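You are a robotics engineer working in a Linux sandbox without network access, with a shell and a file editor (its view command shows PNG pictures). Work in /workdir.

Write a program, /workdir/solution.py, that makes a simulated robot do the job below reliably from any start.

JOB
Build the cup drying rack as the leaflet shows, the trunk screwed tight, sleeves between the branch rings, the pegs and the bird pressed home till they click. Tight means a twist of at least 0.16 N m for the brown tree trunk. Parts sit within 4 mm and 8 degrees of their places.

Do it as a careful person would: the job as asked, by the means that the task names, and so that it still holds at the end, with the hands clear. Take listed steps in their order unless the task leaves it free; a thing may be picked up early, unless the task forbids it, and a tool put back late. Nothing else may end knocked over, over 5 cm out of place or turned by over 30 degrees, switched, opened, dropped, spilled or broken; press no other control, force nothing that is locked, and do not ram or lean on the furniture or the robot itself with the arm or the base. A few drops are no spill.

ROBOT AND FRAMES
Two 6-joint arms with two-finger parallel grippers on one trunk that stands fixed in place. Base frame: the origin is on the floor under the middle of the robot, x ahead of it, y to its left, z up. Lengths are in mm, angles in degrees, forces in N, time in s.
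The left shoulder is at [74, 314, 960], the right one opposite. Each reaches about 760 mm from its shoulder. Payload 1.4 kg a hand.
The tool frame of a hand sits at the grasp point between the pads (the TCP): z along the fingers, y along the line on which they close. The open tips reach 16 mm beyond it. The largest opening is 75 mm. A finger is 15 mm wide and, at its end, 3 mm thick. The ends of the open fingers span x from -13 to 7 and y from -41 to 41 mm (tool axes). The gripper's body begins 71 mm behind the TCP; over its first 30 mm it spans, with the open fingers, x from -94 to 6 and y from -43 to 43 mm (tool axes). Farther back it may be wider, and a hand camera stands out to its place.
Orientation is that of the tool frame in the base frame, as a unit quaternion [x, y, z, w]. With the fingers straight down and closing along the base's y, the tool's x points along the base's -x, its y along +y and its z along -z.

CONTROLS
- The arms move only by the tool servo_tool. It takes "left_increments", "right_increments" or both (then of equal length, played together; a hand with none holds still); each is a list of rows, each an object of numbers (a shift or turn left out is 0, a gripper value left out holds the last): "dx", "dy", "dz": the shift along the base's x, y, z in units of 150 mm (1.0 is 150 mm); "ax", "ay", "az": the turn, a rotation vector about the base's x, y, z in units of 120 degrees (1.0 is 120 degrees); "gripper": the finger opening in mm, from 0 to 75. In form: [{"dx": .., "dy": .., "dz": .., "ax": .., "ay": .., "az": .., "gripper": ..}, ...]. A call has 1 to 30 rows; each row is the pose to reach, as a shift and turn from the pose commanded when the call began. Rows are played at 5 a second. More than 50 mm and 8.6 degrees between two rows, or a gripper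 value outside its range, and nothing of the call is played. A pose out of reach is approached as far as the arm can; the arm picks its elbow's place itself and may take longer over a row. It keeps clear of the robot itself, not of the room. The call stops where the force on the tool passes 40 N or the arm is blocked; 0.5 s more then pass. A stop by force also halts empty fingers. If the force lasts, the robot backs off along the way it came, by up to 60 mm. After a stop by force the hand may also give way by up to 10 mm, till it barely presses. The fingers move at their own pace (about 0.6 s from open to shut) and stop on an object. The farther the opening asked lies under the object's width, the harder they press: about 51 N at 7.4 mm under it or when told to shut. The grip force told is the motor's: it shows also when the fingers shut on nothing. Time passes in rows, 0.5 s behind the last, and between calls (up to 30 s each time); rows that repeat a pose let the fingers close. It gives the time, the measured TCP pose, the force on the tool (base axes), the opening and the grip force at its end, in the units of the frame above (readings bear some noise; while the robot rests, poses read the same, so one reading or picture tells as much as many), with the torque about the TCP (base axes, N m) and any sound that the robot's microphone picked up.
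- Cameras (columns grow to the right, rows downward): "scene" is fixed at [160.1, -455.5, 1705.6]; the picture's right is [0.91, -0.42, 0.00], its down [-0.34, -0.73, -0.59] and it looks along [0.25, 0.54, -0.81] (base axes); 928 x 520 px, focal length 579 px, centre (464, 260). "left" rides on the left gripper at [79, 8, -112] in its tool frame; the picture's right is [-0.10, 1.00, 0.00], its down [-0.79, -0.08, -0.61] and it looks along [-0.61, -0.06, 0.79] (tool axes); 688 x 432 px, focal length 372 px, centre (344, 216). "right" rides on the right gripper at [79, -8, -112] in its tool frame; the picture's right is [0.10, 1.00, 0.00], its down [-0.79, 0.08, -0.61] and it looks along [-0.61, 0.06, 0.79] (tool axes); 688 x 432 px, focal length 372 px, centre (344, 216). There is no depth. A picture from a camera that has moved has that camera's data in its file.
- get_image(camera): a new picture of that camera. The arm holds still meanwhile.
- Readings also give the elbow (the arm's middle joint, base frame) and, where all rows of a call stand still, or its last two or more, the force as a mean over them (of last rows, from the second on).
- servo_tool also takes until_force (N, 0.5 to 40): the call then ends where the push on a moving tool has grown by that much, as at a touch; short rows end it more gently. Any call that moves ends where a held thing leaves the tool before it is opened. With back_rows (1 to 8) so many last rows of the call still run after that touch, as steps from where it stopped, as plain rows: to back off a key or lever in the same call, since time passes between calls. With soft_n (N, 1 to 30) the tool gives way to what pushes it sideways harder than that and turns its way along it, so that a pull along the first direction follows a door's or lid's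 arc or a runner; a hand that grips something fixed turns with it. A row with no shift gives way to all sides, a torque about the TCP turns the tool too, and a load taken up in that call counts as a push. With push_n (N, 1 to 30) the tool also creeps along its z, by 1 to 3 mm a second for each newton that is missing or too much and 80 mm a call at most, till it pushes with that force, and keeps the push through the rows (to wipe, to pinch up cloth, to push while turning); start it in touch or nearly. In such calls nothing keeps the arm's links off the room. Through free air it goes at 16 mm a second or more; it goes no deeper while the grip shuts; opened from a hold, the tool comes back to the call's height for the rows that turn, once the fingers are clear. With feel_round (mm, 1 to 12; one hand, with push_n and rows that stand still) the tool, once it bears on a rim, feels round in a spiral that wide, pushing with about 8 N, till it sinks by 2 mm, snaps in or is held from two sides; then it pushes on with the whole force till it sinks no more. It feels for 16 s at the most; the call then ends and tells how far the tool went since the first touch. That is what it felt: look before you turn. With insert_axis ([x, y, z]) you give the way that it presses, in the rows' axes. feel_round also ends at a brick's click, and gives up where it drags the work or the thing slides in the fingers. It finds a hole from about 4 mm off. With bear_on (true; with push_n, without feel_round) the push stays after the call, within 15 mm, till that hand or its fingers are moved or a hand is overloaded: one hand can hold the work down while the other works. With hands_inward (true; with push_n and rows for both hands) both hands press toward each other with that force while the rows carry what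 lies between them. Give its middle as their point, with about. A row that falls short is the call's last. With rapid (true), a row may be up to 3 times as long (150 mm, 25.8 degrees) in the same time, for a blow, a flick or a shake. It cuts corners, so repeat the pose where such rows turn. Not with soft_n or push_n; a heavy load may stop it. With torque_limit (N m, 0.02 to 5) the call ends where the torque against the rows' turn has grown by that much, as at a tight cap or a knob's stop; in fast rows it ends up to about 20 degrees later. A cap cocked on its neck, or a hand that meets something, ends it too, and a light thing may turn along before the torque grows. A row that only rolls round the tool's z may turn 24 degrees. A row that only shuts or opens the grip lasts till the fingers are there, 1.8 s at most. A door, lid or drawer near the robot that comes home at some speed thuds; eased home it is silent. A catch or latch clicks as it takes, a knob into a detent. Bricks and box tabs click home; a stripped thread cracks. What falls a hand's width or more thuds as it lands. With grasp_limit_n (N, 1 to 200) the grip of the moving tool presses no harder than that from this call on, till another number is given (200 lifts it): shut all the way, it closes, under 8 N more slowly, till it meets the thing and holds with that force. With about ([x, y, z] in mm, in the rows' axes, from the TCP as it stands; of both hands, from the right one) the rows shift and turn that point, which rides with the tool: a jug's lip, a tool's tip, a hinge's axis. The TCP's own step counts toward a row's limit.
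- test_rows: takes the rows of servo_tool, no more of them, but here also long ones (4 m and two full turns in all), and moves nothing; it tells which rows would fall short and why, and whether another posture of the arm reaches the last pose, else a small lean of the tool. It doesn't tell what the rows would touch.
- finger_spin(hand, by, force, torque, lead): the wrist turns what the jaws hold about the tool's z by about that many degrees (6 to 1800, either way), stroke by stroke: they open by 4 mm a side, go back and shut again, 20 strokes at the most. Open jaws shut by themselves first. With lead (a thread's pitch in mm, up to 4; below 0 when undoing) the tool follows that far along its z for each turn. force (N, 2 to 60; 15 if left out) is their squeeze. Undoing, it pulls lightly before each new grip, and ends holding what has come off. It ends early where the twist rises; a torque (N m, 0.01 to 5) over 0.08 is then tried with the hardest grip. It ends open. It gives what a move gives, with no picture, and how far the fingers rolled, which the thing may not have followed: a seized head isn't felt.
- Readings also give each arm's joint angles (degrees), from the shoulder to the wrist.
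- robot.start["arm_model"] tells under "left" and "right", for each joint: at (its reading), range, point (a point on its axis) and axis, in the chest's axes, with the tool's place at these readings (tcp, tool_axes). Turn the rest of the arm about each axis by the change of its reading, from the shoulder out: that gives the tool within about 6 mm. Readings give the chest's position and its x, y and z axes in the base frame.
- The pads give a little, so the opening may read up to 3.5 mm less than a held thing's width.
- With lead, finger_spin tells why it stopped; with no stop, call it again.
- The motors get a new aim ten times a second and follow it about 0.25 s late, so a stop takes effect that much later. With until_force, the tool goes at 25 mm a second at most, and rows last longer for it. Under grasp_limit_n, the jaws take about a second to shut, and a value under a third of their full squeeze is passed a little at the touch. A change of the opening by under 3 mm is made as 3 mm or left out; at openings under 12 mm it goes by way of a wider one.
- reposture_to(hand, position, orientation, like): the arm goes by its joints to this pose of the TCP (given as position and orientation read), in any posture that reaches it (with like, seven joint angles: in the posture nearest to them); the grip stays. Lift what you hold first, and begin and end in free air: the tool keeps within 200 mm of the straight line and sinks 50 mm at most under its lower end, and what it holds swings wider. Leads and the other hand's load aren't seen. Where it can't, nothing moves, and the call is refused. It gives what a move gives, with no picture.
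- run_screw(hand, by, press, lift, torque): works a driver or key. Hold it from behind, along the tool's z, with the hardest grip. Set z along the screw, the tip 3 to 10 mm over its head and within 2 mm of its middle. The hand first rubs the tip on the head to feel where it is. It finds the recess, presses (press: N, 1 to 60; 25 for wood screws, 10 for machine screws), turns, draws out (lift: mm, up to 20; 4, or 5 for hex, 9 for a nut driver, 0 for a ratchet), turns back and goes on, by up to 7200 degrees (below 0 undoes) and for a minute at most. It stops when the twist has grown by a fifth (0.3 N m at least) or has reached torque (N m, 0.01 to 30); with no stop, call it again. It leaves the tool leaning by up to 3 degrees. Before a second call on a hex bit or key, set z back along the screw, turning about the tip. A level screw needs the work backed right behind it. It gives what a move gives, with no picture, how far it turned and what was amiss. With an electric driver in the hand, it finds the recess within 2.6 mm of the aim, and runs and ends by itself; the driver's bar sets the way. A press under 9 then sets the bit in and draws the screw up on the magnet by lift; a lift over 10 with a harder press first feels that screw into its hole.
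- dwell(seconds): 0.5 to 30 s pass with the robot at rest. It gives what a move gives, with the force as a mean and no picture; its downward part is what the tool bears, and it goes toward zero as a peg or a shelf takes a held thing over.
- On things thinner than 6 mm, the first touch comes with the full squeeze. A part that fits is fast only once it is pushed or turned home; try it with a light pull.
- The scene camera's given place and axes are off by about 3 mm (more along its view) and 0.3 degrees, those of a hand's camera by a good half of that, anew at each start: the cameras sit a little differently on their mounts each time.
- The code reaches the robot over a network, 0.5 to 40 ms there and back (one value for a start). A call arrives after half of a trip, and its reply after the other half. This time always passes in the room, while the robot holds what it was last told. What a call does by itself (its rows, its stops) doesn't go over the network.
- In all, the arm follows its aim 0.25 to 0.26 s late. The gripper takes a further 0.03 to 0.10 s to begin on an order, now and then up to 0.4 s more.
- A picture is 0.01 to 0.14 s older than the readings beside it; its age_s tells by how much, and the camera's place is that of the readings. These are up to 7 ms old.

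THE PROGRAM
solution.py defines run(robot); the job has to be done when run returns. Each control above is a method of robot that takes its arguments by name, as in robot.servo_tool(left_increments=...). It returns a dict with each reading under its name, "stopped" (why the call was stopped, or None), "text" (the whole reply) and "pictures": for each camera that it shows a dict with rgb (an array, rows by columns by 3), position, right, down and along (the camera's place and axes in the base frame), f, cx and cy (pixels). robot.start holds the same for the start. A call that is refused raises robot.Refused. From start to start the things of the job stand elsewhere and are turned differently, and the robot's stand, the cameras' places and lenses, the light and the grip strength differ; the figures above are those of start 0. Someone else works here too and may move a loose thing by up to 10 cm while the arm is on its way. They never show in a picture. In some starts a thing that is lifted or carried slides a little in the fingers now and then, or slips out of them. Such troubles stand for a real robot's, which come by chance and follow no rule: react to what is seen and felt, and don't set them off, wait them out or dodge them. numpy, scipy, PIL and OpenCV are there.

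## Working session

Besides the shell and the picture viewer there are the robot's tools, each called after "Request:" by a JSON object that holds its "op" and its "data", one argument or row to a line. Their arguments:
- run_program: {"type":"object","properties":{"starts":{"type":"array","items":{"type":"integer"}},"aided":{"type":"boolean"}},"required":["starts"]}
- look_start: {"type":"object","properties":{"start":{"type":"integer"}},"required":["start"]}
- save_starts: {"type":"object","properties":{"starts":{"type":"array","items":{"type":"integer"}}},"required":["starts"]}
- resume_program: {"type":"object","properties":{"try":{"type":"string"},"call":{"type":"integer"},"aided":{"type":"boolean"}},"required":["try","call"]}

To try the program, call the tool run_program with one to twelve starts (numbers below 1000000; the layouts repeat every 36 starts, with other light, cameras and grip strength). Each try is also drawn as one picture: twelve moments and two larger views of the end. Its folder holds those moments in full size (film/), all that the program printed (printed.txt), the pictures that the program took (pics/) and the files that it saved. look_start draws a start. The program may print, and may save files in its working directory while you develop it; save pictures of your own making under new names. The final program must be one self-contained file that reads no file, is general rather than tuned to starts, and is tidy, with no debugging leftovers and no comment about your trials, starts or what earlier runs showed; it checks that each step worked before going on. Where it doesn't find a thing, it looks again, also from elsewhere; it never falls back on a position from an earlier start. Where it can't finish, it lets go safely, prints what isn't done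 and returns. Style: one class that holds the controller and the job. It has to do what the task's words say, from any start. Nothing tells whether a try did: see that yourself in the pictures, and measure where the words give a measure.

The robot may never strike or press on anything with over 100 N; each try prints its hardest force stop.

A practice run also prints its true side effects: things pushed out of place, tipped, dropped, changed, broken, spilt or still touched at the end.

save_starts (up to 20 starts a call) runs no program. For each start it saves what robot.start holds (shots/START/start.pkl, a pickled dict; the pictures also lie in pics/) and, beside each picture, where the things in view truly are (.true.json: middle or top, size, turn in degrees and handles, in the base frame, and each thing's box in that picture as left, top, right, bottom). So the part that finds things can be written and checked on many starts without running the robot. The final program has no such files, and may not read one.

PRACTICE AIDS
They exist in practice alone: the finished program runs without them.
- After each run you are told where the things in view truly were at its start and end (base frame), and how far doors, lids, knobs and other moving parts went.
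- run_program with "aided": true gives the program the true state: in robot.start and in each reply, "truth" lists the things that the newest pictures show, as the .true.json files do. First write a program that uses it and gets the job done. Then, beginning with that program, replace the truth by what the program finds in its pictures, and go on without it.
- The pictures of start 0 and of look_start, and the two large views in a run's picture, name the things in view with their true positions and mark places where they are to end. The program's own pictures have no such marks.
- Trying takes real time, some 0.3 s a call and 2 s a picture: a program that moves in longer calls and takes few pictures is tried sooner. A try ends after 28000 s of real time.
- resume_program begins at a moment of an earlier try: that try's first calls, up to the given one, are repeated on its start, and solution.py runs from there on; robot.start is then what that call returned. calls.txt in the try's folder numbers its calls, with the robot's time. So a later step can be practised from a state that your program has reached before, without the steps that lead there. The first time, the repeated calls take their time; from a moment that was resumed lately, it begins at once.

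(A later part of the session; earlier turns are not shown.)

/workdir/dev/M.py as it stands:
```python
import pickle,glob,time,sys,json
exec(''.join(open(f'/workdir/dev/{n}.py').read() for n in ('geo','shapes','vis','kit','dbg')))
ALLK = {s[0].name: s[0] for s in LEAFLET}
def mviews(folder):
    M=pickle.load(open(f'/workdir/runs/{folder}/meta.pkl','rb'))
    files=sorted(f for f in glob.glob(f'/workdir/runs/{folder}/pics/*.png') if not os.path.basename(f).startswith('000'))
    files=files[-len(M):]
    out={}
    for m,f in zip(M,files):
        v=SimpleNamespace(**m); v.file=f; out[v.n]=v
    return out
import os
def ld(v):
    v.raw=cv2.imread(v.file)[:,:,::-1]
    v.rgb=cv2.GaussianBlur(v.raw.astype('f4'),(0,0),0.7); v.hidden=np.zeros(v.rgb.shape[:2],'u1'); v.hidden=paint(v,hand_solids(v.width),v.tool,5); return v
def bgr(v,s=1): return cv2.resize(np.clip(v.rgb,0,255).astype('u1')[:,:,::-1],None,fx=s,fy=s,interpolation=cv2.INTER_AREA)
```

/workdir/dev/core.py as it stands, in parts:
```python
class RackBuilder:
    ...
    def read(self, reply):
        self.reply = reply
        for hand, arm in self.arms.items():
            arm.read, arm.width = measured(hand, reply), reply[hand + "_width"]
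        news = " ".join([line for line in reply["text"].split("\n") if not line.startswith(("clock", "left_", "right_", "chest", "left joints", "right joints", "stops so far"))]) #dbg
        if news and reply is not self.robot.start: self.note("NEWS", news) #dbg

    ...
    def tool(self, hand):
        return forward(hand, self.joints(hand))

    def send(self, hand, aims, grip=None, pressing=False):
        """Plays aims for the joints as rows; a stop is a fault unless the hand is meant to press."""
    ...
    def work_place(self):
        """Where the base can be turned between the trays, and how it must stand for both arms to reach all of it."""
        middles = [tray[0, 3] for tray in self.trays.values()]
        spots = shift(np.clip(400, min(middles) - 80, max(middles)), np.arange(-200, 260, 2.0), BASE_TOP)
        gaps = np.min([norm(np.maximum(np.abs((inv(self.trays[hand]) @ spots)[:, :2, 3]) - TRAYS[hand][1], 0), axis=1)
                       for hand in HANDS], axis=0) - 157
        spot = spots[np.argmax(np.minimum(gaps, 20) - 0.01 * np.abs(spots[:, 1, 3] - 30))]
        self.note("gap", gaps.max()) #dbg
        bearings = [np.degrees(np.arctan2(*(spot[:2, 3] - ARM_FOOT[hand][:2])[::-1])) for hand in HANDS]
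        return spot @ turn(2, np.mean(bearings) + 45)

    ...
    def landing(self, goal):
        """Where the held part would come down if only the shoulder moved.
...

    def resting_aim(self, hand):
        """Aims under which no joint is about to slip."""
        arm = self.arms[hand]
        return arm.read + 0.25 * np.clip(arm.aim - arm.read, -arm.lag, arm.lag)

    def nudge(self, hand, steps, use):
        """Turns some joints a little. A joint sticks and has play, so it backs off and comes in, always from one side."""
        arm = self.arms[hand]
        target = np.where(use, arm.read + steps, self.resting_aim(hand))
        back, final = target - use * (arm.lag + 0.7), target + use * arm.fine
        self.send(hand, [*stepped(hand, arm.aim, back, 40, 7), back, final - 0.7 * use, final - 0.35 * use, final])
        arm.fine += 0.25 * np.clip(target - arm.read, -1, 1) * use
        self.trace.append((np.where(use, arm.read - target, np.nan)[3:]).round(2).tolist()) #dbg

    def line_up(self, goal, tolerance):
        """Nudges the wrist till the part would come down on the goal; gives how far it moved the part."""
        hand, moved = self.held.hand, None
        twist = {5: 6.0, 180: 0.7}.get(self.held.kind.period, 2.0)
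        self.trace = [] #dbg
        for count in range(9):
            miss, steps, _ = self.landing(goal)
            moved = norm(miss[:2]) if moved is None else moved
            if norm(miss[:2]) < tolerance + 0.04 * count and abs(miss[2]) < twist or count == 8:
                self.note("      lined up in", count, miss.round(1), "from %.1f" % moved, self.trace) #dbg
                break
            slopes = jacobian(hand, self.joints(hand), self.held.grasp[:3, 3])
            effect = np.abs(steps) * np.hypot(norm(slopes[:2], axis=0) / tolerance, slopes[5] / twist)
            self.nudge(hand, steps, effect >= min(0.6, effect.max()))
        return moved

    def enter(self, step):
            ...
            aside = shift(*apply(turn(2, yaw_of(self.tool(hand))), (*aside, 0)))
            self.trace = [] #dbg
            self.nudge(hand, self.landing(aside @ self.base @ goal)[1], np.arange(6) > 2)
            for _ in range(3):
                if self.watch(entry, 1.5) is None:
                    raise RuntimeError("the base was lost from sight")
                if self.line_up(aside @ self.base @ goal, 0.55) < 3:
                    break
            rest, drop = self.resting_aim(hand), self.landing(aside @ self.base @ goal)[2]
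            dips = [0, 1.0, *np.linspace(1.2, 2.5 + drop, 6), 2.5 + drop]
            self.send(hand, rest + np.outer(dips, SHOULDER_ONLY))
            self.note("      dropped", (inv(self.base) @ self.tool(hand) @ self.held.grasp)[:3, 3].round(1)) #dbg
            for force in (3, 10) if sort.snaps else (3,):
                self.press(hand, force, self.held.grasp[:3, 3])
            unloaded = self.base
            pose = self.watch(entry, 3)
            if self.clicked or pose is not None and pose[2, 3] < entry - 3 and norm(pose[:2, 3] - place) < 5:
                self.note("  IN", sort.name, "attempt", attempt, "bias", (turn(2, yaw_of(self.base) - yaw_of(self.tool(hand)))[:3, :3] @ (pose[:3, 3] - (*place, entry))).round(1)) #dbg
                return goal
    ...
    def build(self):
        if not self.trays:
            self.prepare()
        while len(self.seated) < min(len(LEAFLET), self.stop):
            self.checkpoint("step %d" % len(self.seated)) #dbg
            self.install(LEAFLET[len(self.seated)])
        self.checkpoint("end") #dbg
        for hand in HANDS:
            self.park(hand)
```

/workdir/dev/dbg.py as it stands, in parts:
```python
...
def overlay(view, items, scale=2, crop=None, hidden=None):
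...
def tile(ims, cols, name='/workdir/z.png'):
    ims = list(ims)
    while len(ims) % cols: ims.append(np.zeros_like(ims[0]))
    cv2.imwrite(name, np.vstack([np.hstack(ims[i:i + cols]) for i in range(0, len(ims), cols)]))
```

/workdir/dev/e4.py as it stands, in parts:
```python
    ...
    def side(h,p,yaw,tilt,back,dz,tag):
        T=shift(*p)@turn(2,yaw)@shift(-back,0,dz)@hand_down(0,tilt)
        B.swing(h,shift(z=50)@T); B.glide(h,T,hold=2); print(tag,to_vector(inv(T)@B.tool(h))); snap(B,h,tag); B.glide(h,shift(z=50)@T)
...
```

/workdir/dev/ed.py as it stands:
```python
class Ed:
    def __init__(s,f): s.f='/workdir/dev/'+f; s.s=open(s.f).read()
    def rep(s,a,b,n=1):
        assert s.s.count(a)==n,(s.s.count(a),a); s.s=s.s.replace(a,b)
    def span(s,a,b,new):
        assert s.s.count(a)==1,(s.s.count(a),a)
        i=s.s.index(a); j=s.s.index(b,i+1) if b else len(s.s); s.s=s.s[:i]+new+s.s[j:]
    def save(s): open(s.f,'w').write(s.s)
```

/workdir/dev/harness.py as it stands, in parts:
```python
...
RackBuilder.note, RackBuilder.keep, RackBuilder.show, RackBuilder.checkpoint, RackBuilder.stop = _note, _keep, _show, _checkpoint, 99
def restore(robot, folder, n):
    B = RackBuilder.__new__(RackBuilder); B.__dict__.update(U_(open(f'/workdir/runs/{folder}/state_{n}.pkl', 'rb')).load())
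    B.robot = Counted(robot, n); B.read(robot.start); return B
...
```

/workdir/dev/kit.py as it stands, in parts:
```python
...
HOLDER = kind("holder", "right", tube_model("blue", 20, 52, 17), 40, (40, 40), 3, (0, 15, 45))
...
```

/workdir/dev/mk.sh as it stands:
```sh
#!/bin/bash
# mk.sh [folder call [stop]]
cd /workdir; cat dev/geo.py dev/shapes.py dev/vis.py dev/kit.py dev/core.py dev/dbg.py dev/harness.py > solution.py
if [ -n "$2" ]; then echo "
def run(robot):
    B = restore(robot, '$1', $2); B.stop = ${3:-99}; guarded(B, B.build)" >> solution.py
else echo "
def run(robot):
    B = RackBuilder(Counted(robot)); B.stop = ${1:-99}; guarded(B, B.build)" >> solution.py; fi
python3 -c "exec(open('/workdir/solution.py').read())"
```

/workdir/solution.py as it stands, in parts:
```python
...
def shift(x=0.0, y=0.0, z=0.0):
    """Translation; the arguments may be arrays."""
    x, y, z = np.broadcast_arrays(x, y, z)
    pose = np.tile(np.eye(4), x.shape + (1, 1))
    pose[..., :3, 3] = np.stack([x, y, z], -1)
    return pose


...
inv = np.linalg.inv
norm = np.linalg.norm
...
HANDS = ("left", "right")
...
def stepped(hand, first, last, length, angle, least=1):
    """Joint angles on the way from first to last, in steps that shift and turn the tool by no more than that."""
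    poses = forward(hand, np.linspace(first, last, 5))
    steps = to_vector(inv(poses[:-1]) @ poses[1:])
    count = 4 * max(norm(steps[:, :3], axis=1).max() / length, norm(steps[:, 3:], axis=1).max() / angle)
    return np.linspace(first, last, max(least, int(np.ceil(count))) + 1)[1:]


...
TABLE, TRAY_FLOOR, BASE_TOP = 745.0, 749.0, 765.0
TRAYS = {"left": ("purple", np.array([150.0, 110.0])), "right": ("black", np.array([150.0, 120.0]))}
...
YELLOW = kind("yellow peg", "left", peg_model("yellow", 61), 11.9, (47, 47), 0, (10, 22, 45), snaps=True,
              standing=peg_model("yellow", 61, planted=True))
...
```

```bash
cd /workdir; python3 - <<'EOF'
exec(open('/workdir/dev/ed.py').read())
e=Ed('core.py')
e.span('''    def resting_aim(''','''    def line_up(''','''    def nudge(self, hand, steps, use):
        """Turns some wrist joints a little. A joint sticks and has play, so it backs off and comes in from one side."""
        arm = self.arms[hand]
        target = arm.read + steps
        arm.rest = np.where(use, target + 0.3 * arm.fine, arm.rest)
        back, final = np.where(use, target - arm.lag - 1.0, arm.rest), np.where(use, target + arm.fine, arm.rest)
        self.send(hand, [*stepped(hand, arm.aim, back, 40, 7), back, final, final])
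        arm.fine += 0.3 * np.clip(target - arm.read, -1, 1) * use
        self.trace.append((np.where(use, arm.read - target, np.nan)[3:]).round(1).tolist()) #dbg

''')
e.rep('''            self.trace = [] #dbg
            self.nudge''','''            arm.rest = arm.read + 0.25 * np.clip(arm.aim - arm.read, -arm.lag, arm.lag)
            self.trace = [] #dbg
            self.nudge''')
e.rep('''            rest, drop = self.resting_aim(hand), self.landing(aside @ self.base @ goal)[2]''','''            drop = self.landing(aside @ self.base @ goal)[2] + arm.read[1] - arm.rest[1]''')
e.rep("self.send(hand, rest + np.outer(dips","self.send(hand, arm.rest + np.outer(dips")
e.span('''        spots = shift(np.clip(400''','''        self.note("gap"''','''        x, y = (grid.ravel() for grid in np.meshgrid(min(middles) + np.arange(-80, 100, 5.0), np.arange(-200, 260, 2.0)))
        spots = shift(x, y, BASE_TOP)
        gaps = np.min([norm(np.maximum(np.abs((inv(self.trays[hand]) @ spots)[:, :2, 3]) - TRAYS[hand][1], 0), axis=1)
                       for hand in HANDS], axis=0) - 157
        near = np.abs(x - np.minimum(390, 385 + 0.5 * y))
        spot = spots[np.argmax(np.minimum(gaps, 20) - 0.01 * np.abs(y - 30) - 0.4 * near)]
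''')
e.rep('''            self.checkpoint("step %d" % len(self.seated)) #dbg
''','''            self.checkpoint("step %d" % len(self.seated)) #dbg
            if len(self.seated) in self.skip: self.seated.append(SimpleNamespace(kind=YELLOW, seat=self.seated[1].seat)); continue #dbg
''')
e.save()
e=Ed('harness.py'); e.rep("def restore(","RackBuilder.skip = ()\ndef restore("); e.save()
EOF
dev/mk.sh 029_start16 399; sed -i 's/B.stop = 99;/B.stop = 99; B.skip = (9,10,11,12);/' solution.py; tail -2 solution.py
```

```text
def run(robot):
    B = restore(robot, '029_start16', 399); B.stop = 99; B.skip = (9,10,11,12); guarded(B, B.build)
```

Request:
{"op": "resume_program", "data": {
  "try": "029_start16",
  "call": 399
}}

```text
start 16: the program ran to its end; ended at 1119 s after 223 calls; force stops 0; side effects: none; picture: runs/034_start16/film.png
truly, at the start (base frame, mm): green rack base middle [416.0, -79.0, 763.0], turned -146.0 degrees; white plate hoop middle [351.0, 257.0, 784.0], turned -90.0 degrees; white plate hoop middle [350.0, 217.0, 784.0], turned -90.0 degrees; white plate hoop middle [350.0, 177.0, 784.0], turned -90.0 degrees; white plate hoop middle [350.0, 137.0, 784.0], turned -90.0 degrees; blue spoon holder middle [319.0, -300.0, 775.0], turned 90.0 degrees; large green branch ring middle [528.0, -326.0, 762.0], turned 171.0 degrees; brown trunk sleeve middle [366.0, -405.0, 759.0], turned 90.0 degrees; medium orange branch ring middle [412.0, -310.0, 762.0], turned 90.0 degrees; brown trunk sleeve middle [366.0, -460.0, 759.0], turned 90.0 degrees; small pink branch ring middle [436.0, -430.0, 762.0], turned 90.0 degrees; short yellow peg middle [471.0, 272.0, 780.0], turned 90.0 degrees; short yellow peg middle [470.0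, 222.0, 780.0], turned 90.0 degrees; short yellow peg middle [470.0, 172.0, 780.0], turned 90.0 degrees; short yellow peg middle [470.0, 122.0, 780.0], turned 90.0 degrees; tall teal peg middle [521.0, 272.0, 803.0], turned 90.0 degrees
truly, at the end (base frame, mm): green rack base middle [406.0, -79.0, 763.0], turned 35.0 degrees; white plate hoop middle [351.0, 259.0, 784.0], turned -90.0 degrees; white plate hoop middle [351.0, 219.0, 784.0], turned -90.0 degrees; white plate hoop middle [351.0, 179.0, 784.0], turned -90.0 degrees; white plate hoop middle [351.0, 139.0, 784.0], turned -90.0 degrees; blue spoon holder middle [449.0, -108.0, 784.0], turned 112.0 degrees; large green branch ring middle [397.0, -42.0, 858.0], turned -144.0 degrees; brown trunk sleeve middle [397.0, -41.0, 903.0], turned 152.0 degrees; medium orange branch ring middle [397.0, -41.0, 892.0], turned 124.0 degrees; small pink branch ring middle [397.0, -42.0, 926.0], turned 124.0 degrees; short yellow peg middle [475.0, -55.0, 784.0], turned 50.0 degrees; short yellow peg middle [452.0, -22.0, 785.0], turned 30.0 degrees; short yellow peg middle [429.0, 10.0, 784.0], turned 63.0 degrees; short yellow peg middle [498.0, -88.0, 784.0], turned 71.0 degrees; tall teal peg middle [533.0, -64.0, 807.0], turned 55.0 degrees; tall teal peg middle [509.0, -31.0, 807.0], turned 64.0 degrees
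seated 20 calls 622 real 481
```

```bash
cd /workdir; cut -c1-220 runs/034_start16/log.txt | head -70
```

```text
 399 CHECKPOINT step 9 t=165
 399 CHECKPOINT step 10 t=165
 399 CHECKPOINT step 11 t=165
 399 CHECKPOINT step 12 t=165
 399 CHECKPOINT step 13 t=165
 399 take holder [ 297. -309.  750.] worth 11.0 tilt 15 [ -2.   6. 145.  14.  -1.  -2.]
 402   seen 0.96/175 [-1.3  3.1  0.2 -0.  -1.1  0. ]
 405   grip 38.9 off [ 1.5 -0.3  0.3  0.3  0.5 -0.1] moved [ 0.2 -0.3  0.5]
 408   lifted held 0.86/119 wide 0.81/112 by [-0.4 -1.5  0.2 -0.8  0.7  0.3] sw 0.0
 408   enter margin 20.7 [25. 35. 99. 31.  0.  3.]
 410     at [-22.8 -46.4  26.3] lean 0.8 held 0.65/91 wide 0.67/93 by [ 0.3  0.2 -0.3  0.1  0.1 -0.6] sw -0.1 base 0.96/97 by [-3.4  5.   0.1  0.1 -0.   0.1]
 414     at [ 15.9 -51.7  10.4] lean 1.1 held 0.64/89 wide 0.63/88 by [ 0.2 -0.2 -0.1 -0.2 -0.1  0.2] sw -0.1 base 1.00/56 by [ 0.4  0.7  0.2 -0.1  0.   0. ]
 421       lined up in 7 [-0.5  0.3  0. ] from 4.3 [[0.3, 0.6, nan], [-0.0, 0.6, nan], [nan, 0.4, nan], [nan, 0.4, nan], [nan, 0.4, nan], [nan, 0.3, nan], [nan, 0.3, nan]]
 422     at [ 19.1 -49.4  10.3] lean 1.4 held 0.60/83 wide 0.60/84 by [ 0.1  0.  -0.   0.  -0.  -0.1] sw -0.0 base 0.98/51 by [-0.   0.2 -0.   0.   0.   0. ]
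 424       lined up in 2 [-0.4 -0.2  0.1] from 0.9 [[-0.2, 0.1, nan], [-0.0, 0.2, nan]]
 425       dropped [ 13.4 -47.2  -3.2]
 427     at [ 14.2 -47.4  -2.5] lean 0.4 held 0.75/103 wide 0.74/103 by [ 0.   0.1  0.   0.2 -0.1  0.5] sw 0.1 base 0.97/59 by [-0.8  0.3 -0.9  0.   0.  -0.1]
 427   MISS holder 0
 432     at [ 19.5 -50.2   6.1] lean 0.6 held 0.64/89 wide 0.66/91 by [-0.1 -0.1 -0.3  0.   0.2  0. ] sw -1.3 base 0.98/48 by [ 0.1  0.1  0.9 -0.1 -0.1  0.1]
 437       lined up in 5 [-0.2  0.3 -0. ] from 3.3 [[0.1, 0.3, nan], [-0.1, 0.2, nan], [-0.1, 0.2, nan], [0.1, 0.1, nan], [nan, 0.1, nan]]
 438     at [ 16.5 -48.8   5.9] lean 0.1 held 0.64/89 wide 0.67/93 by [-0.  -0.  -0.  -0.  -0.1 -0. ] sw -1.2 base 0.98/53 by [ 0.1  0.1 -0.2 -0.1 -0.   0.1]
 438       lined up in 0 [-0.   0.5  0. ] from 0.5 []
 439       dropped [ 12.4 -47.9  -3.8]
 441     at [ 21.1 -49.8 -12.4] lean 1.4 held 0.37/51 wide 0.60/81 SLID by [ 7.7 -0.5 -5.1 -1.4 -1.7  0.7] sw 0.1 base 0.92/60 by [-1.   0.  -1.   0.1  0.  -0.1]
 441   MISS holder 1
 446     at [ 15.7 -47.    7.8] lean 1.2 held 0.39/52 wide 0.65/90 SLID by [-3.2  0.7  0.2  1.   1.8 -0.4] sw -0.0 base 1.00/64 by [ 0.1 -0.9  0.1  0.1 -0.  -0.2]
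 454       lined up in 8 [ 0.2 -0.5  0.1] from 2.5 [[-0.3, -0.2, nan], [-0.2, -0.3, nan], [0.1, -0.2, nan], [0.4, -0.2, nan], [0.3, -0.3, nan], [0.0, nan, nan], [nan, -0.2, nan], [nan, -0.3, nan]]
 455       dropped [ 12.  -46.9  -4.3]
 457     at [ 13.5 -46.7  -3.3] lean 2.2 held 0.75/103 wide 0.75/103 by [ 0.3  0.1 -0.2  0.1 -0.1  0. ] sw 0.0 base 0.98/63 by [-1.1  0.3 -1.4  0.2  0.1 -0.1]
 457   IN holder attempt 2 bias [ 0.7 -1.2 -3.3]
 462   CHECK holder 0.15/27 [ 0.  -0.7  2.9] lean 1.8 yaw 0.1 click False base 0.87/46 by [-0.9 -0.5  0.9  0.1 -0.1  0.3]
 462 CHECKPOINT step 14 t=243
 462 take green ring [ 510. -341.  749.] worth 10.7 tilt 20 [-5. 43. 95. 22.  0.  1.]
 464   seen 0.93/377 [-2.9  3.2 -1.5  0.1  0.1 -0.4]
 467   grip 26.7 off [-1.6  3.1 -0.3 -0.2 -0.4 -0.2] moved [ 0.2 -0.3  0.2]
 470   lifted held 0.81/207 wide 0.87/223 by [-0.7 -2.4  1.5  0.2 -0.   1.8] sw 0.3
 470   enter margin 11.7 [37. 19. 88. 53.  0.  1.]
 472     at [  9.7  38.9 201.3] lean 0.7 held 0.59/150 wide 0.79/199 SLID by [-0.1 -0.7 -0.8  0.3  0.7 -0.3] sw -0.6 base 0.95/40 tru 0.97/103 by [ 7.3 -0.3  1.1  0.2 -0.3 -0.2]
 476     at [ 17.3  35.6 180.5] lean 0.9 held 0.78/197 wide 0.78/197 by [ 0.   0.1 -0.1  0.3 -0.1  0. ] sw -0.6 base 0.97/36 tru 0.97/106 by [-1.8 -0.3 -0.6  0.1  0.1 -0.2]
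 480       lined up in 4 [-0.1  0.7 -0.3] from 3.0 [[-0.2, nan, -0.4], [-0.6, 0.1, nan], [-0.3, 0.1, nan], [0.1, 0.1, nan]]
 481       dropped [ 13.4  36.3 168.4]
 483     at [ 15.1  35.9 164.3] lean 2.2 held 0.78/196 wide 0.79/198 by [ 0.  -0.   0.1 -0.1 -0.  -0. ] sw -0.6 base 0.98/45 tru 0.85/95 by [-1.5  0.3 -0.5 -0.1  0.1  0.2]
 483   IN green ring attempt 0 bias [-1.1  0.1 -7.7]
 485     lowered to [14.6 35.  83.6] want 84.0 [-0.1, 0.3, 2.7]
 490   CHECK green ring 0.86/321 [-0.4 -0.4 -1. ] lean 0.8 yaw 1.0 click False base 0.80/28 tru 0.86/124 by [ 3.3 -0.6  1.1 -0.   0.  -0.5]
 490 CHECKPOINT step 15 t=283
 490 take sleeve [ 340. -469.  749.] worth 10.7 tilt 20 [-31.  22. 131.   7.  -0.  -1.]
 492   seen 0.83/92 [-4.  -2.8 -1.2 -0.4 -0.2 -0. ]
 495   grip 20.8 off [ 0.7  0.7 -0.6  0.2  0.1 -0.4] moved [-0.1  0.1  0.3]
 498   lifted held 0.91/67 wide 0.93/70 by [-0.8 -0.5  0.5 -0.9 -0.7  0. ] sw 0.1
 498   enter margin 9.0 [37. 23. 81. 57. -0. -0.]
 500     at [ 12.4  37.2 198.6] lean 0.2 held 0.93/69 wide 0.92/67 by [ 0.9 -0.4 -0.6 -0.  -0.3 -0.1] sw -0.1 base 0.92/35 tru 0.97/61 gre 0.71/141 by [-0.1  1.5 -1.7  0.3 -0.1  0.3]
 504     at [ 13.5  37.  181.8] lean 0.1 held 0.90/66 wide 0.92/67 by [-0.2  0.1  0.1  0.1  0.  -0. ] sw -0.1 base 1.00/38 tru 0.98/55 gre 0.71/175 by [-0.5 -1.2  0.5 -0.   0.  -0.4]
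 508       lined up in 4 [-0.  -0.1 -0.2] from 1.3 [[0.2, -0.3, -0.1], [0.0, -0.3, nan], [nan, -0.3, nan], [0.0, 0.0, nan]]
 509       dropped [ 13.3  36.5 168.8]
 511     at [ 14.7  36.4 168.7] lean 1.4 held 0.89/65 wide 0.90/66 by [ 0.2 -0.1 -0.2 -0.1 -0.1 -0. ] sw -0.0 base 0.92/33 tru 0.80/43 gre 0.73/218 by [-1.4 -0.2 -0.5 -0.   0.2  0.2]
 511   IN sleeve attempt 0 bias [-0.7 -0.4 -3.3]
 513     lowered to [14.6 36.3 94.3] want 94.0 [0.5, 1.2, 1.7]
 517   CHECK sleeve 0.61/65 [ 0.1 -0.4  0.1] lean 1.1 yaw 0.1 click False base 0.86/32 tru 0.74/86 gre 0.81/243 by [ 0.8 -0.9  2.3 -0.3 -0.  -0. ]
 517 CHECKPOINT step 16 t=321
 517 take orange ring [ 393. -320.  750.] worth 10.7 tilt 20 [ -4.  23. 130.   7.  -0.  -1.]
 519   seen 0.97/308 [-2.2  5.2  1.1  0.2  0.2 -0.5]
 522   grip 26.7 off [ 0.7  0.   1.4  0.   0.  -0.3] moved [-0.1  0.3  0.2]
 525   lifted held 0.93/200 wide 0.93/199 by [-1.   1.2 -0.1  0.2  0.2  0.1] sw 0.5
 525   enter margin 11.2 [37. 22. 84. 54.  2.  5.]
 527     at [ 11.8  36.  199.3] lean 0.6 held 0.93/201 wide 0.92/200 by [ 0.   0.2  0.2  0.  -0.  -0.1] sw -0.5 base 1.00/26 tru 0.98/55 gre 0.75/112 sle 0.55/47 by [ 2.2  0.4 -0.6 -0.  -0.2  0.1]
 531     at [ 15.1  36.8 179.3] lean 0.1 held 0.89/195 wide 0.91/199 by [ 0.   0.  -0.1  0.1 -0.1  0.1] sw -0.5 base 0.91/32 tru 0.86/37 gre 0.73/129 sle 0.50/51 by [-1.8 -0.1  0.   0.1  0.2 -0.2]
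 533       lined up in 2 [ 0.3 -0.3  0.2] from 1.1 [[0.0, -0.1, nan], [nan, -0.4, nan]]
 534       dropped [ 11.6  35.9 163.6]
 536     at [ 11.9  35.8 159.6] lean 3.1 held 0.88/192 wide 0.86/186 by [-0.   0.  -0.   0.  -0.  -0.1] sw -0.4 base 0.94/30 tru 0.49/20 gre 0.79/227 sle 0.56/57 by [-1.3  0.1 -0.9  0.   0.1 -0. ]
```

```bash
cd /workdir; cut -c1-200 runs/034_start16/log.txt | awk '$1>=536' | grep -v "lined up"; python3 - <<'EOF'
exec(open('/workdir/dev/M.py').read())
tile([cv2.imread('runs/034_start16/o%04d.jpg'%n) for n in (422,462,476,504)]+[cv2.imread(f) for f in sorted(glob.glob('runs/034_start16/o*.jpg'))[-3::2]],2)
EOF
```

```text
 536     at [ 11.9  35.8 159.6] lean 3.1 held 0.88/192 wide 0.86/186 by [-0.   0.  -0.   0.  -0.  -0.1] sw -0.4 base 0.94/30 tru 0.49/20 gre 0.79/227 sle 0.56/57 by [-1.3  0.1 -0.9  0.   0.1 -0. ]
 536   IN orange ring attempt 0 bias [  2.1   0.2 -12.4]
 538     lowered to [ 12.4  35.7 117.9] want 114.0 [4.1, 4.0, 3.7]
 542   CHECK orange ring 0.84/254 [-0.8 -0.2  3.9] lean 0.5 yaw -0.4 click False base 0.82/18 tru 0.83/54 gre 0.83/175 sle 1.00/16 by [ 1.1 -0.7  1.7 -0.2  0.  -0. ]
 542 CHECKPOINT step 17 t=355
 542 take sleeve [ 339. -417.  749.] worth 10.7 tilt 20 [-23.  18. 137.   4.   1.   2.]
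 544   seen 0.84/92 [ 0.6  0.6 -0.1 -0.3 -0.2  0. ]
 547   grip 20.5 off [ 0.3  0.1 -0.8  0.1  0.2  0.1] moved [0.7 0.  0.3]
 550   lifted held 0.86/66 wide 0.88/69 by [-1.3 -0.4 -1.  -0.4 -0.3  0.1] sw 0.2
 550   enter margin 8.9 [37. 23. 81. 57. -0.  0.]
 552     at [ 14.3  30.8 199.5] lean 0.8 held 0.81/62 wide 0.91/71 by [ 0.8 -0.3 -0.4 -0.4 -0.4 -0. ] sw -0.1 base 0.77/30 tru 0.97/36 gre 0.76/88 sle 0.00/0 ora 0.79/224 by [2.8 3.2 0.4 0.1 0.1 0.5]
 556     at [ 13.5  35.9 176.9] lean 0.2 held 0.83/65 wide 0.88/69 by [-0.1  0.2  0.   0.1  0.2  0. ] sw 0.1 base 0.84/31 tru 0.96/23 gre 0.74/112 sle 0.87/20 ora 0.77/257 by [-2.8 -1.2  1.1  0.1  0.3
 559       dropped [ 13.2  37.1 165.5]
 561     at [ 16.2  36.6 157.7] lean 1.7 held 0.91/71 wide 0.92/72 by [ 0.1 -0.3 -0.1 -0.8  0.   0.1] sw 0.0 base 0.92/23 tru 0.20/4 gre 0.70/168 sle 1.00/23 ora 0.83/277 by [-2.5 -0.2  0.5 -0.1  0.2 
 561   IN sleeve attempt 0 bias [ -2.3  -0.4 -14.3]
 564     lowered to [ 17.  36. 126.] want 126.0 [6.1, 5.1, 1.2]
 568   CHECK sleeve 0.59/63 [-0.3  0.  -0.4] lean 0.4 yaw -0.0 click False base 1.00/25 tru 0.90/26 gre 0.79/159 sle 0.96/23 ora 0.76/188 by [ 2.  -1.9  0.3 -0.3  0.  -0.4]
 568 CHECKPOINT step 18 t=394
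 568 take pink ring [ 408. -444.  749.] worth 10.4 tilt 15 [-23.  33. 112.  21.  -5. -19.]
 570   seen 0.96/274 [-0.9  0.2  1.5 -0.4  0.2  0.2]
 573   grip 26.7 off [-0.9  0.5 -1.4  0.  -0.4  0.5] moved [-0.   0.1  0.2]
 576   lifted held 0.90/170 wide 0.90/171 by [-0.6 -1.   0.2  0.   0.3 -0.2] sw 0.3
 576   enter margin 7.4 [37. 27. 74. 64.  1.  5.]
 578     at [ 14.3  35.2 197.8] lean 1.0 held 0.86/165 wide 0.87/167 by [ 0.3  0.2 -0.5  0.3  0.   0.6] sw -0.3 base 0.93/25 tru 1.00/23 gre 0.75/85 sle 0.84/16 ora 0.91/235 sle 0.55/55 by [-1.4  0.4 
 582     at [ 14.4  34.2 176.7] lean 0.2 held 0.81/155 wide 0.81/154 by [-0.1  0.   0.1  0.   0.  -0.1] sw -0.2 base 0.85/29 tru 0.00/0 gre 0.77/151 sle 0.82/18 ora 0.87/218 sle 0.62/65 by [-0.1  1.1 
 585       dropped [ 11.9  35.7 166.7]
 587     at [ 12.7  36.6 162.4] lean 2.5 held 0.78/147 wide 0.77/145 by [ 0.1  0.1 -0.1  0.2  0.   0.1] sw -0.1 base 0.92/22 tru 0.32/8 gre 0.71/188 sle 0.91/21 ora 0.89/171 sle 0.69/44 by [-1.5 -1.2 
 587   IN pink ring attempt 0 bias [ 1.3 -0.6 -9.6]
 589     lowered to [ 12.6  37.  148. ] want 146.0 [5.9, 4.9, 3.3]
 593   CHECK pink ring 0.75/204 [-0.4 -0.1  1.2] lean 0.7 yaw -0.1 click False base 0.85/22 tru 0.00/0 gre 0.69/50 sle 0.95/19 ora 0.95/176 sle 0.93/14 by [ 0.4  0.3  0.1 -0.1  0.  -0.2]
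 593 CHECKPOINT step 19 t=429
 593 take bird [ 267. -413.  749.] worth 7.8 tilt 10 [-25.  14. 143.  24. -10. -94.]
 595   seen 1.00/102 [ 0.8  3.2  0.6  0.4  0.3 -1.1]
 598   grip 21.1 off [ 0.9  2.7 -3.7 -0.8 -0.3  0.4] moved [-0.5  0.8 -0.8]
 601   lifted held 1.00/62 wide 0.98/60 by [-0.8 -0.7  0.2 -0.9  0.2 -3.7] sw -0.3
 601   enter margin 3.6 [36. 33. 65. 73.  2. 20.]
 603     at [ 10.7  34.9 191.4] lean 1.1 held 0.94/59 wide 0.93/56 by [ 0.5 -0.2 -0.3 -0.5  0.1  0.1] sw -0.4 base 0.85/39 tru 0.00/0 gre 0.69/125 sle 0.87/13 ora 0.89/193 sle 1.00/19 pin 0.72/166 by 
 607     at [ 14.8  36.8 178.7] lean 0.6 held 0.94/59 wide 0.93/56 by [-0.2  0.   0.1 -0.   0.2 -0. ] sw -0.4 base 0.95/36 tru 0.00/0 gre 0.67/125 sle 1.00/16 ora 0.92/207 sle 1.00/22 pin 0.69/146 by 
 613       dropped [ 12.3  36.6 164.2]
 616     at [ 13.7  36.  158.8] lean 3.2 held 0.97/61 wide 0.95/58 by [-0.   0.1  0.   0.1 -0.1 -0.1] sw -0.4 base 0.95/40 tru 0.00/0 gre 0.63/143 sle 0.82/14 ora 0.89/186 sle 1.00/24 pin 0.68/99 by [
 616   IN bird attempt 0 bias [  0.3   0.  -13.2]
 617 NEWS heard: snap
 617     pressed 18 [ 14.2  36.1 155.7]
 621   CHECK bird 0.86/75 [ 0.1 -0.1  1.9] lean 0.6 yaw 0.8 click True base 0.90/36 tru 0.00/0 gre 0.75/139 sle 0.00/0 ora 0.88/173 sle 1.00/17 pin 0.80/125 by [ 2.8 -0.6  0.6 -0.  -0.1 -0.1]
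 621 CHECKPOINT end t=479
```

View /workdir/z.png

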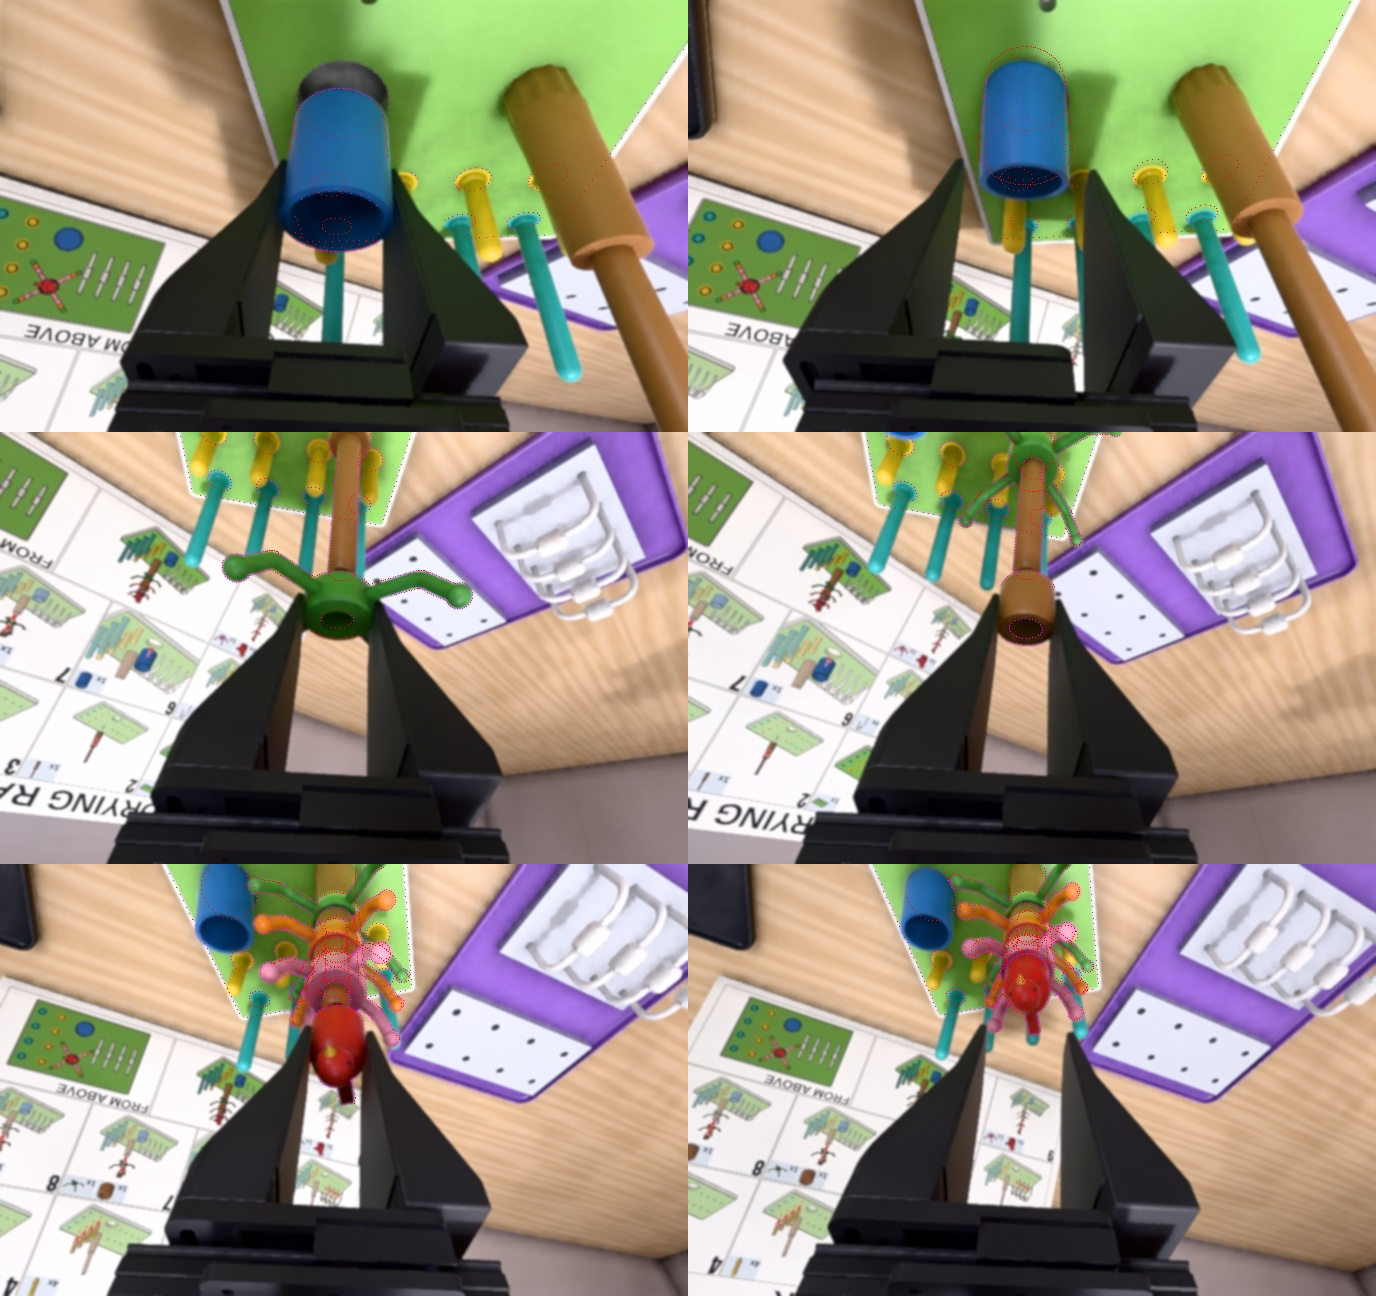

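View /workdir/runs/034_start16/film.png

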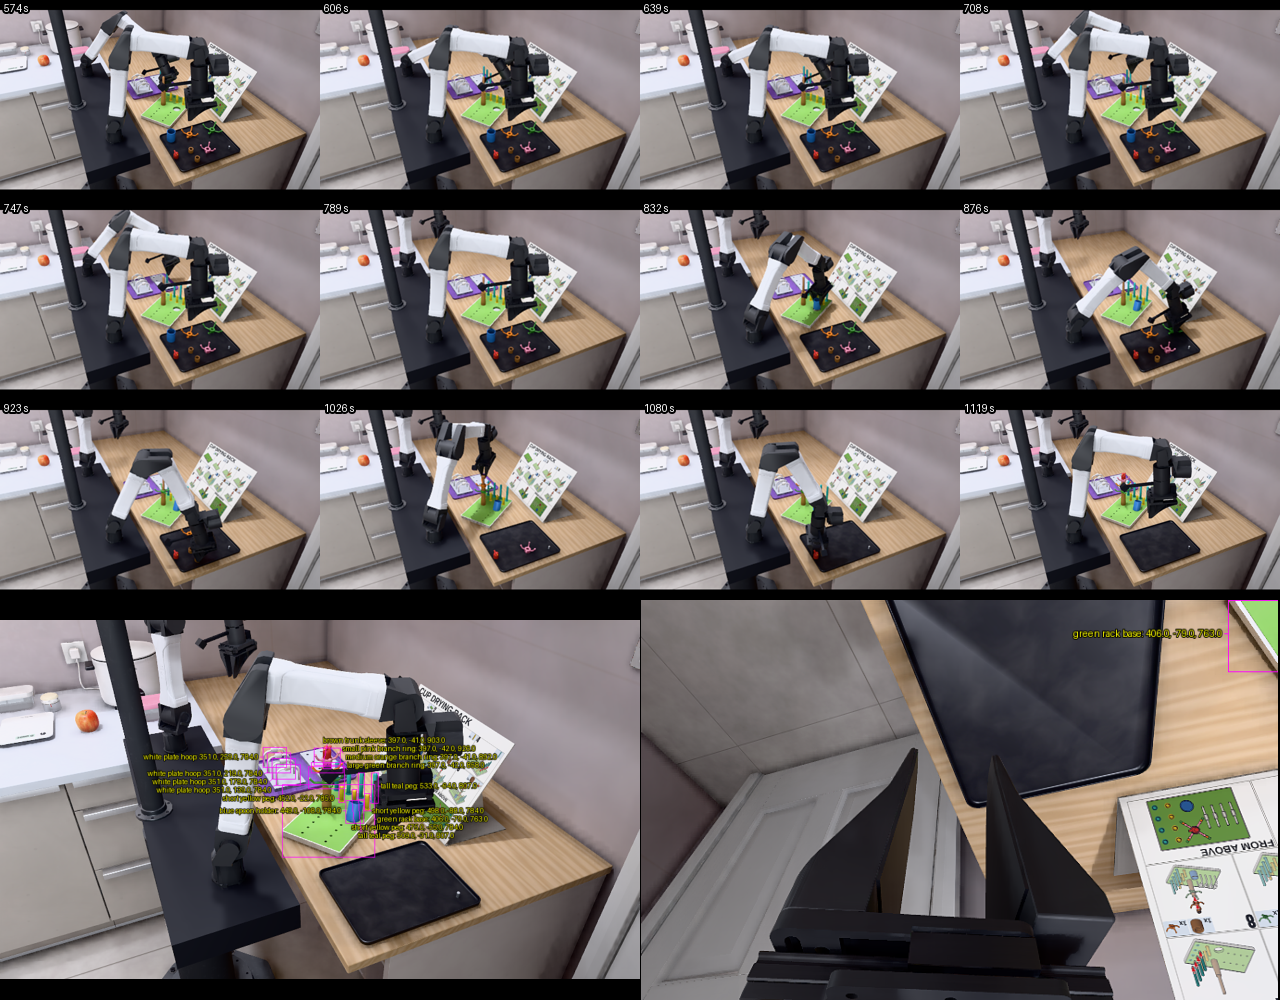

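```bash
cd /workdir; python3 - <<'EOF'
exec(open('/workdir/dev/M.py').read())
V=mviews('034_start16'); print(list(V)[:14])
ims=[]
for n in (402,410,422,427,457,462):
    v=ld(V[n]); 
    it=[(HOLDER.shape,v.tool@v.grasp)] if v.kind else []
    im=overlay(v,it,3,None); c={402:(344,110)}.get(n,(340,145)); ims.append(cv2.getRectSubPix(im,(480,640),(c[0]*3,c[1]*3)))
tile(ims,3)
EOF
```

```text
[402, 408, 410, 414, 422, 427, 432, 438, 441, 446, 457, 462, 464, 470]
```

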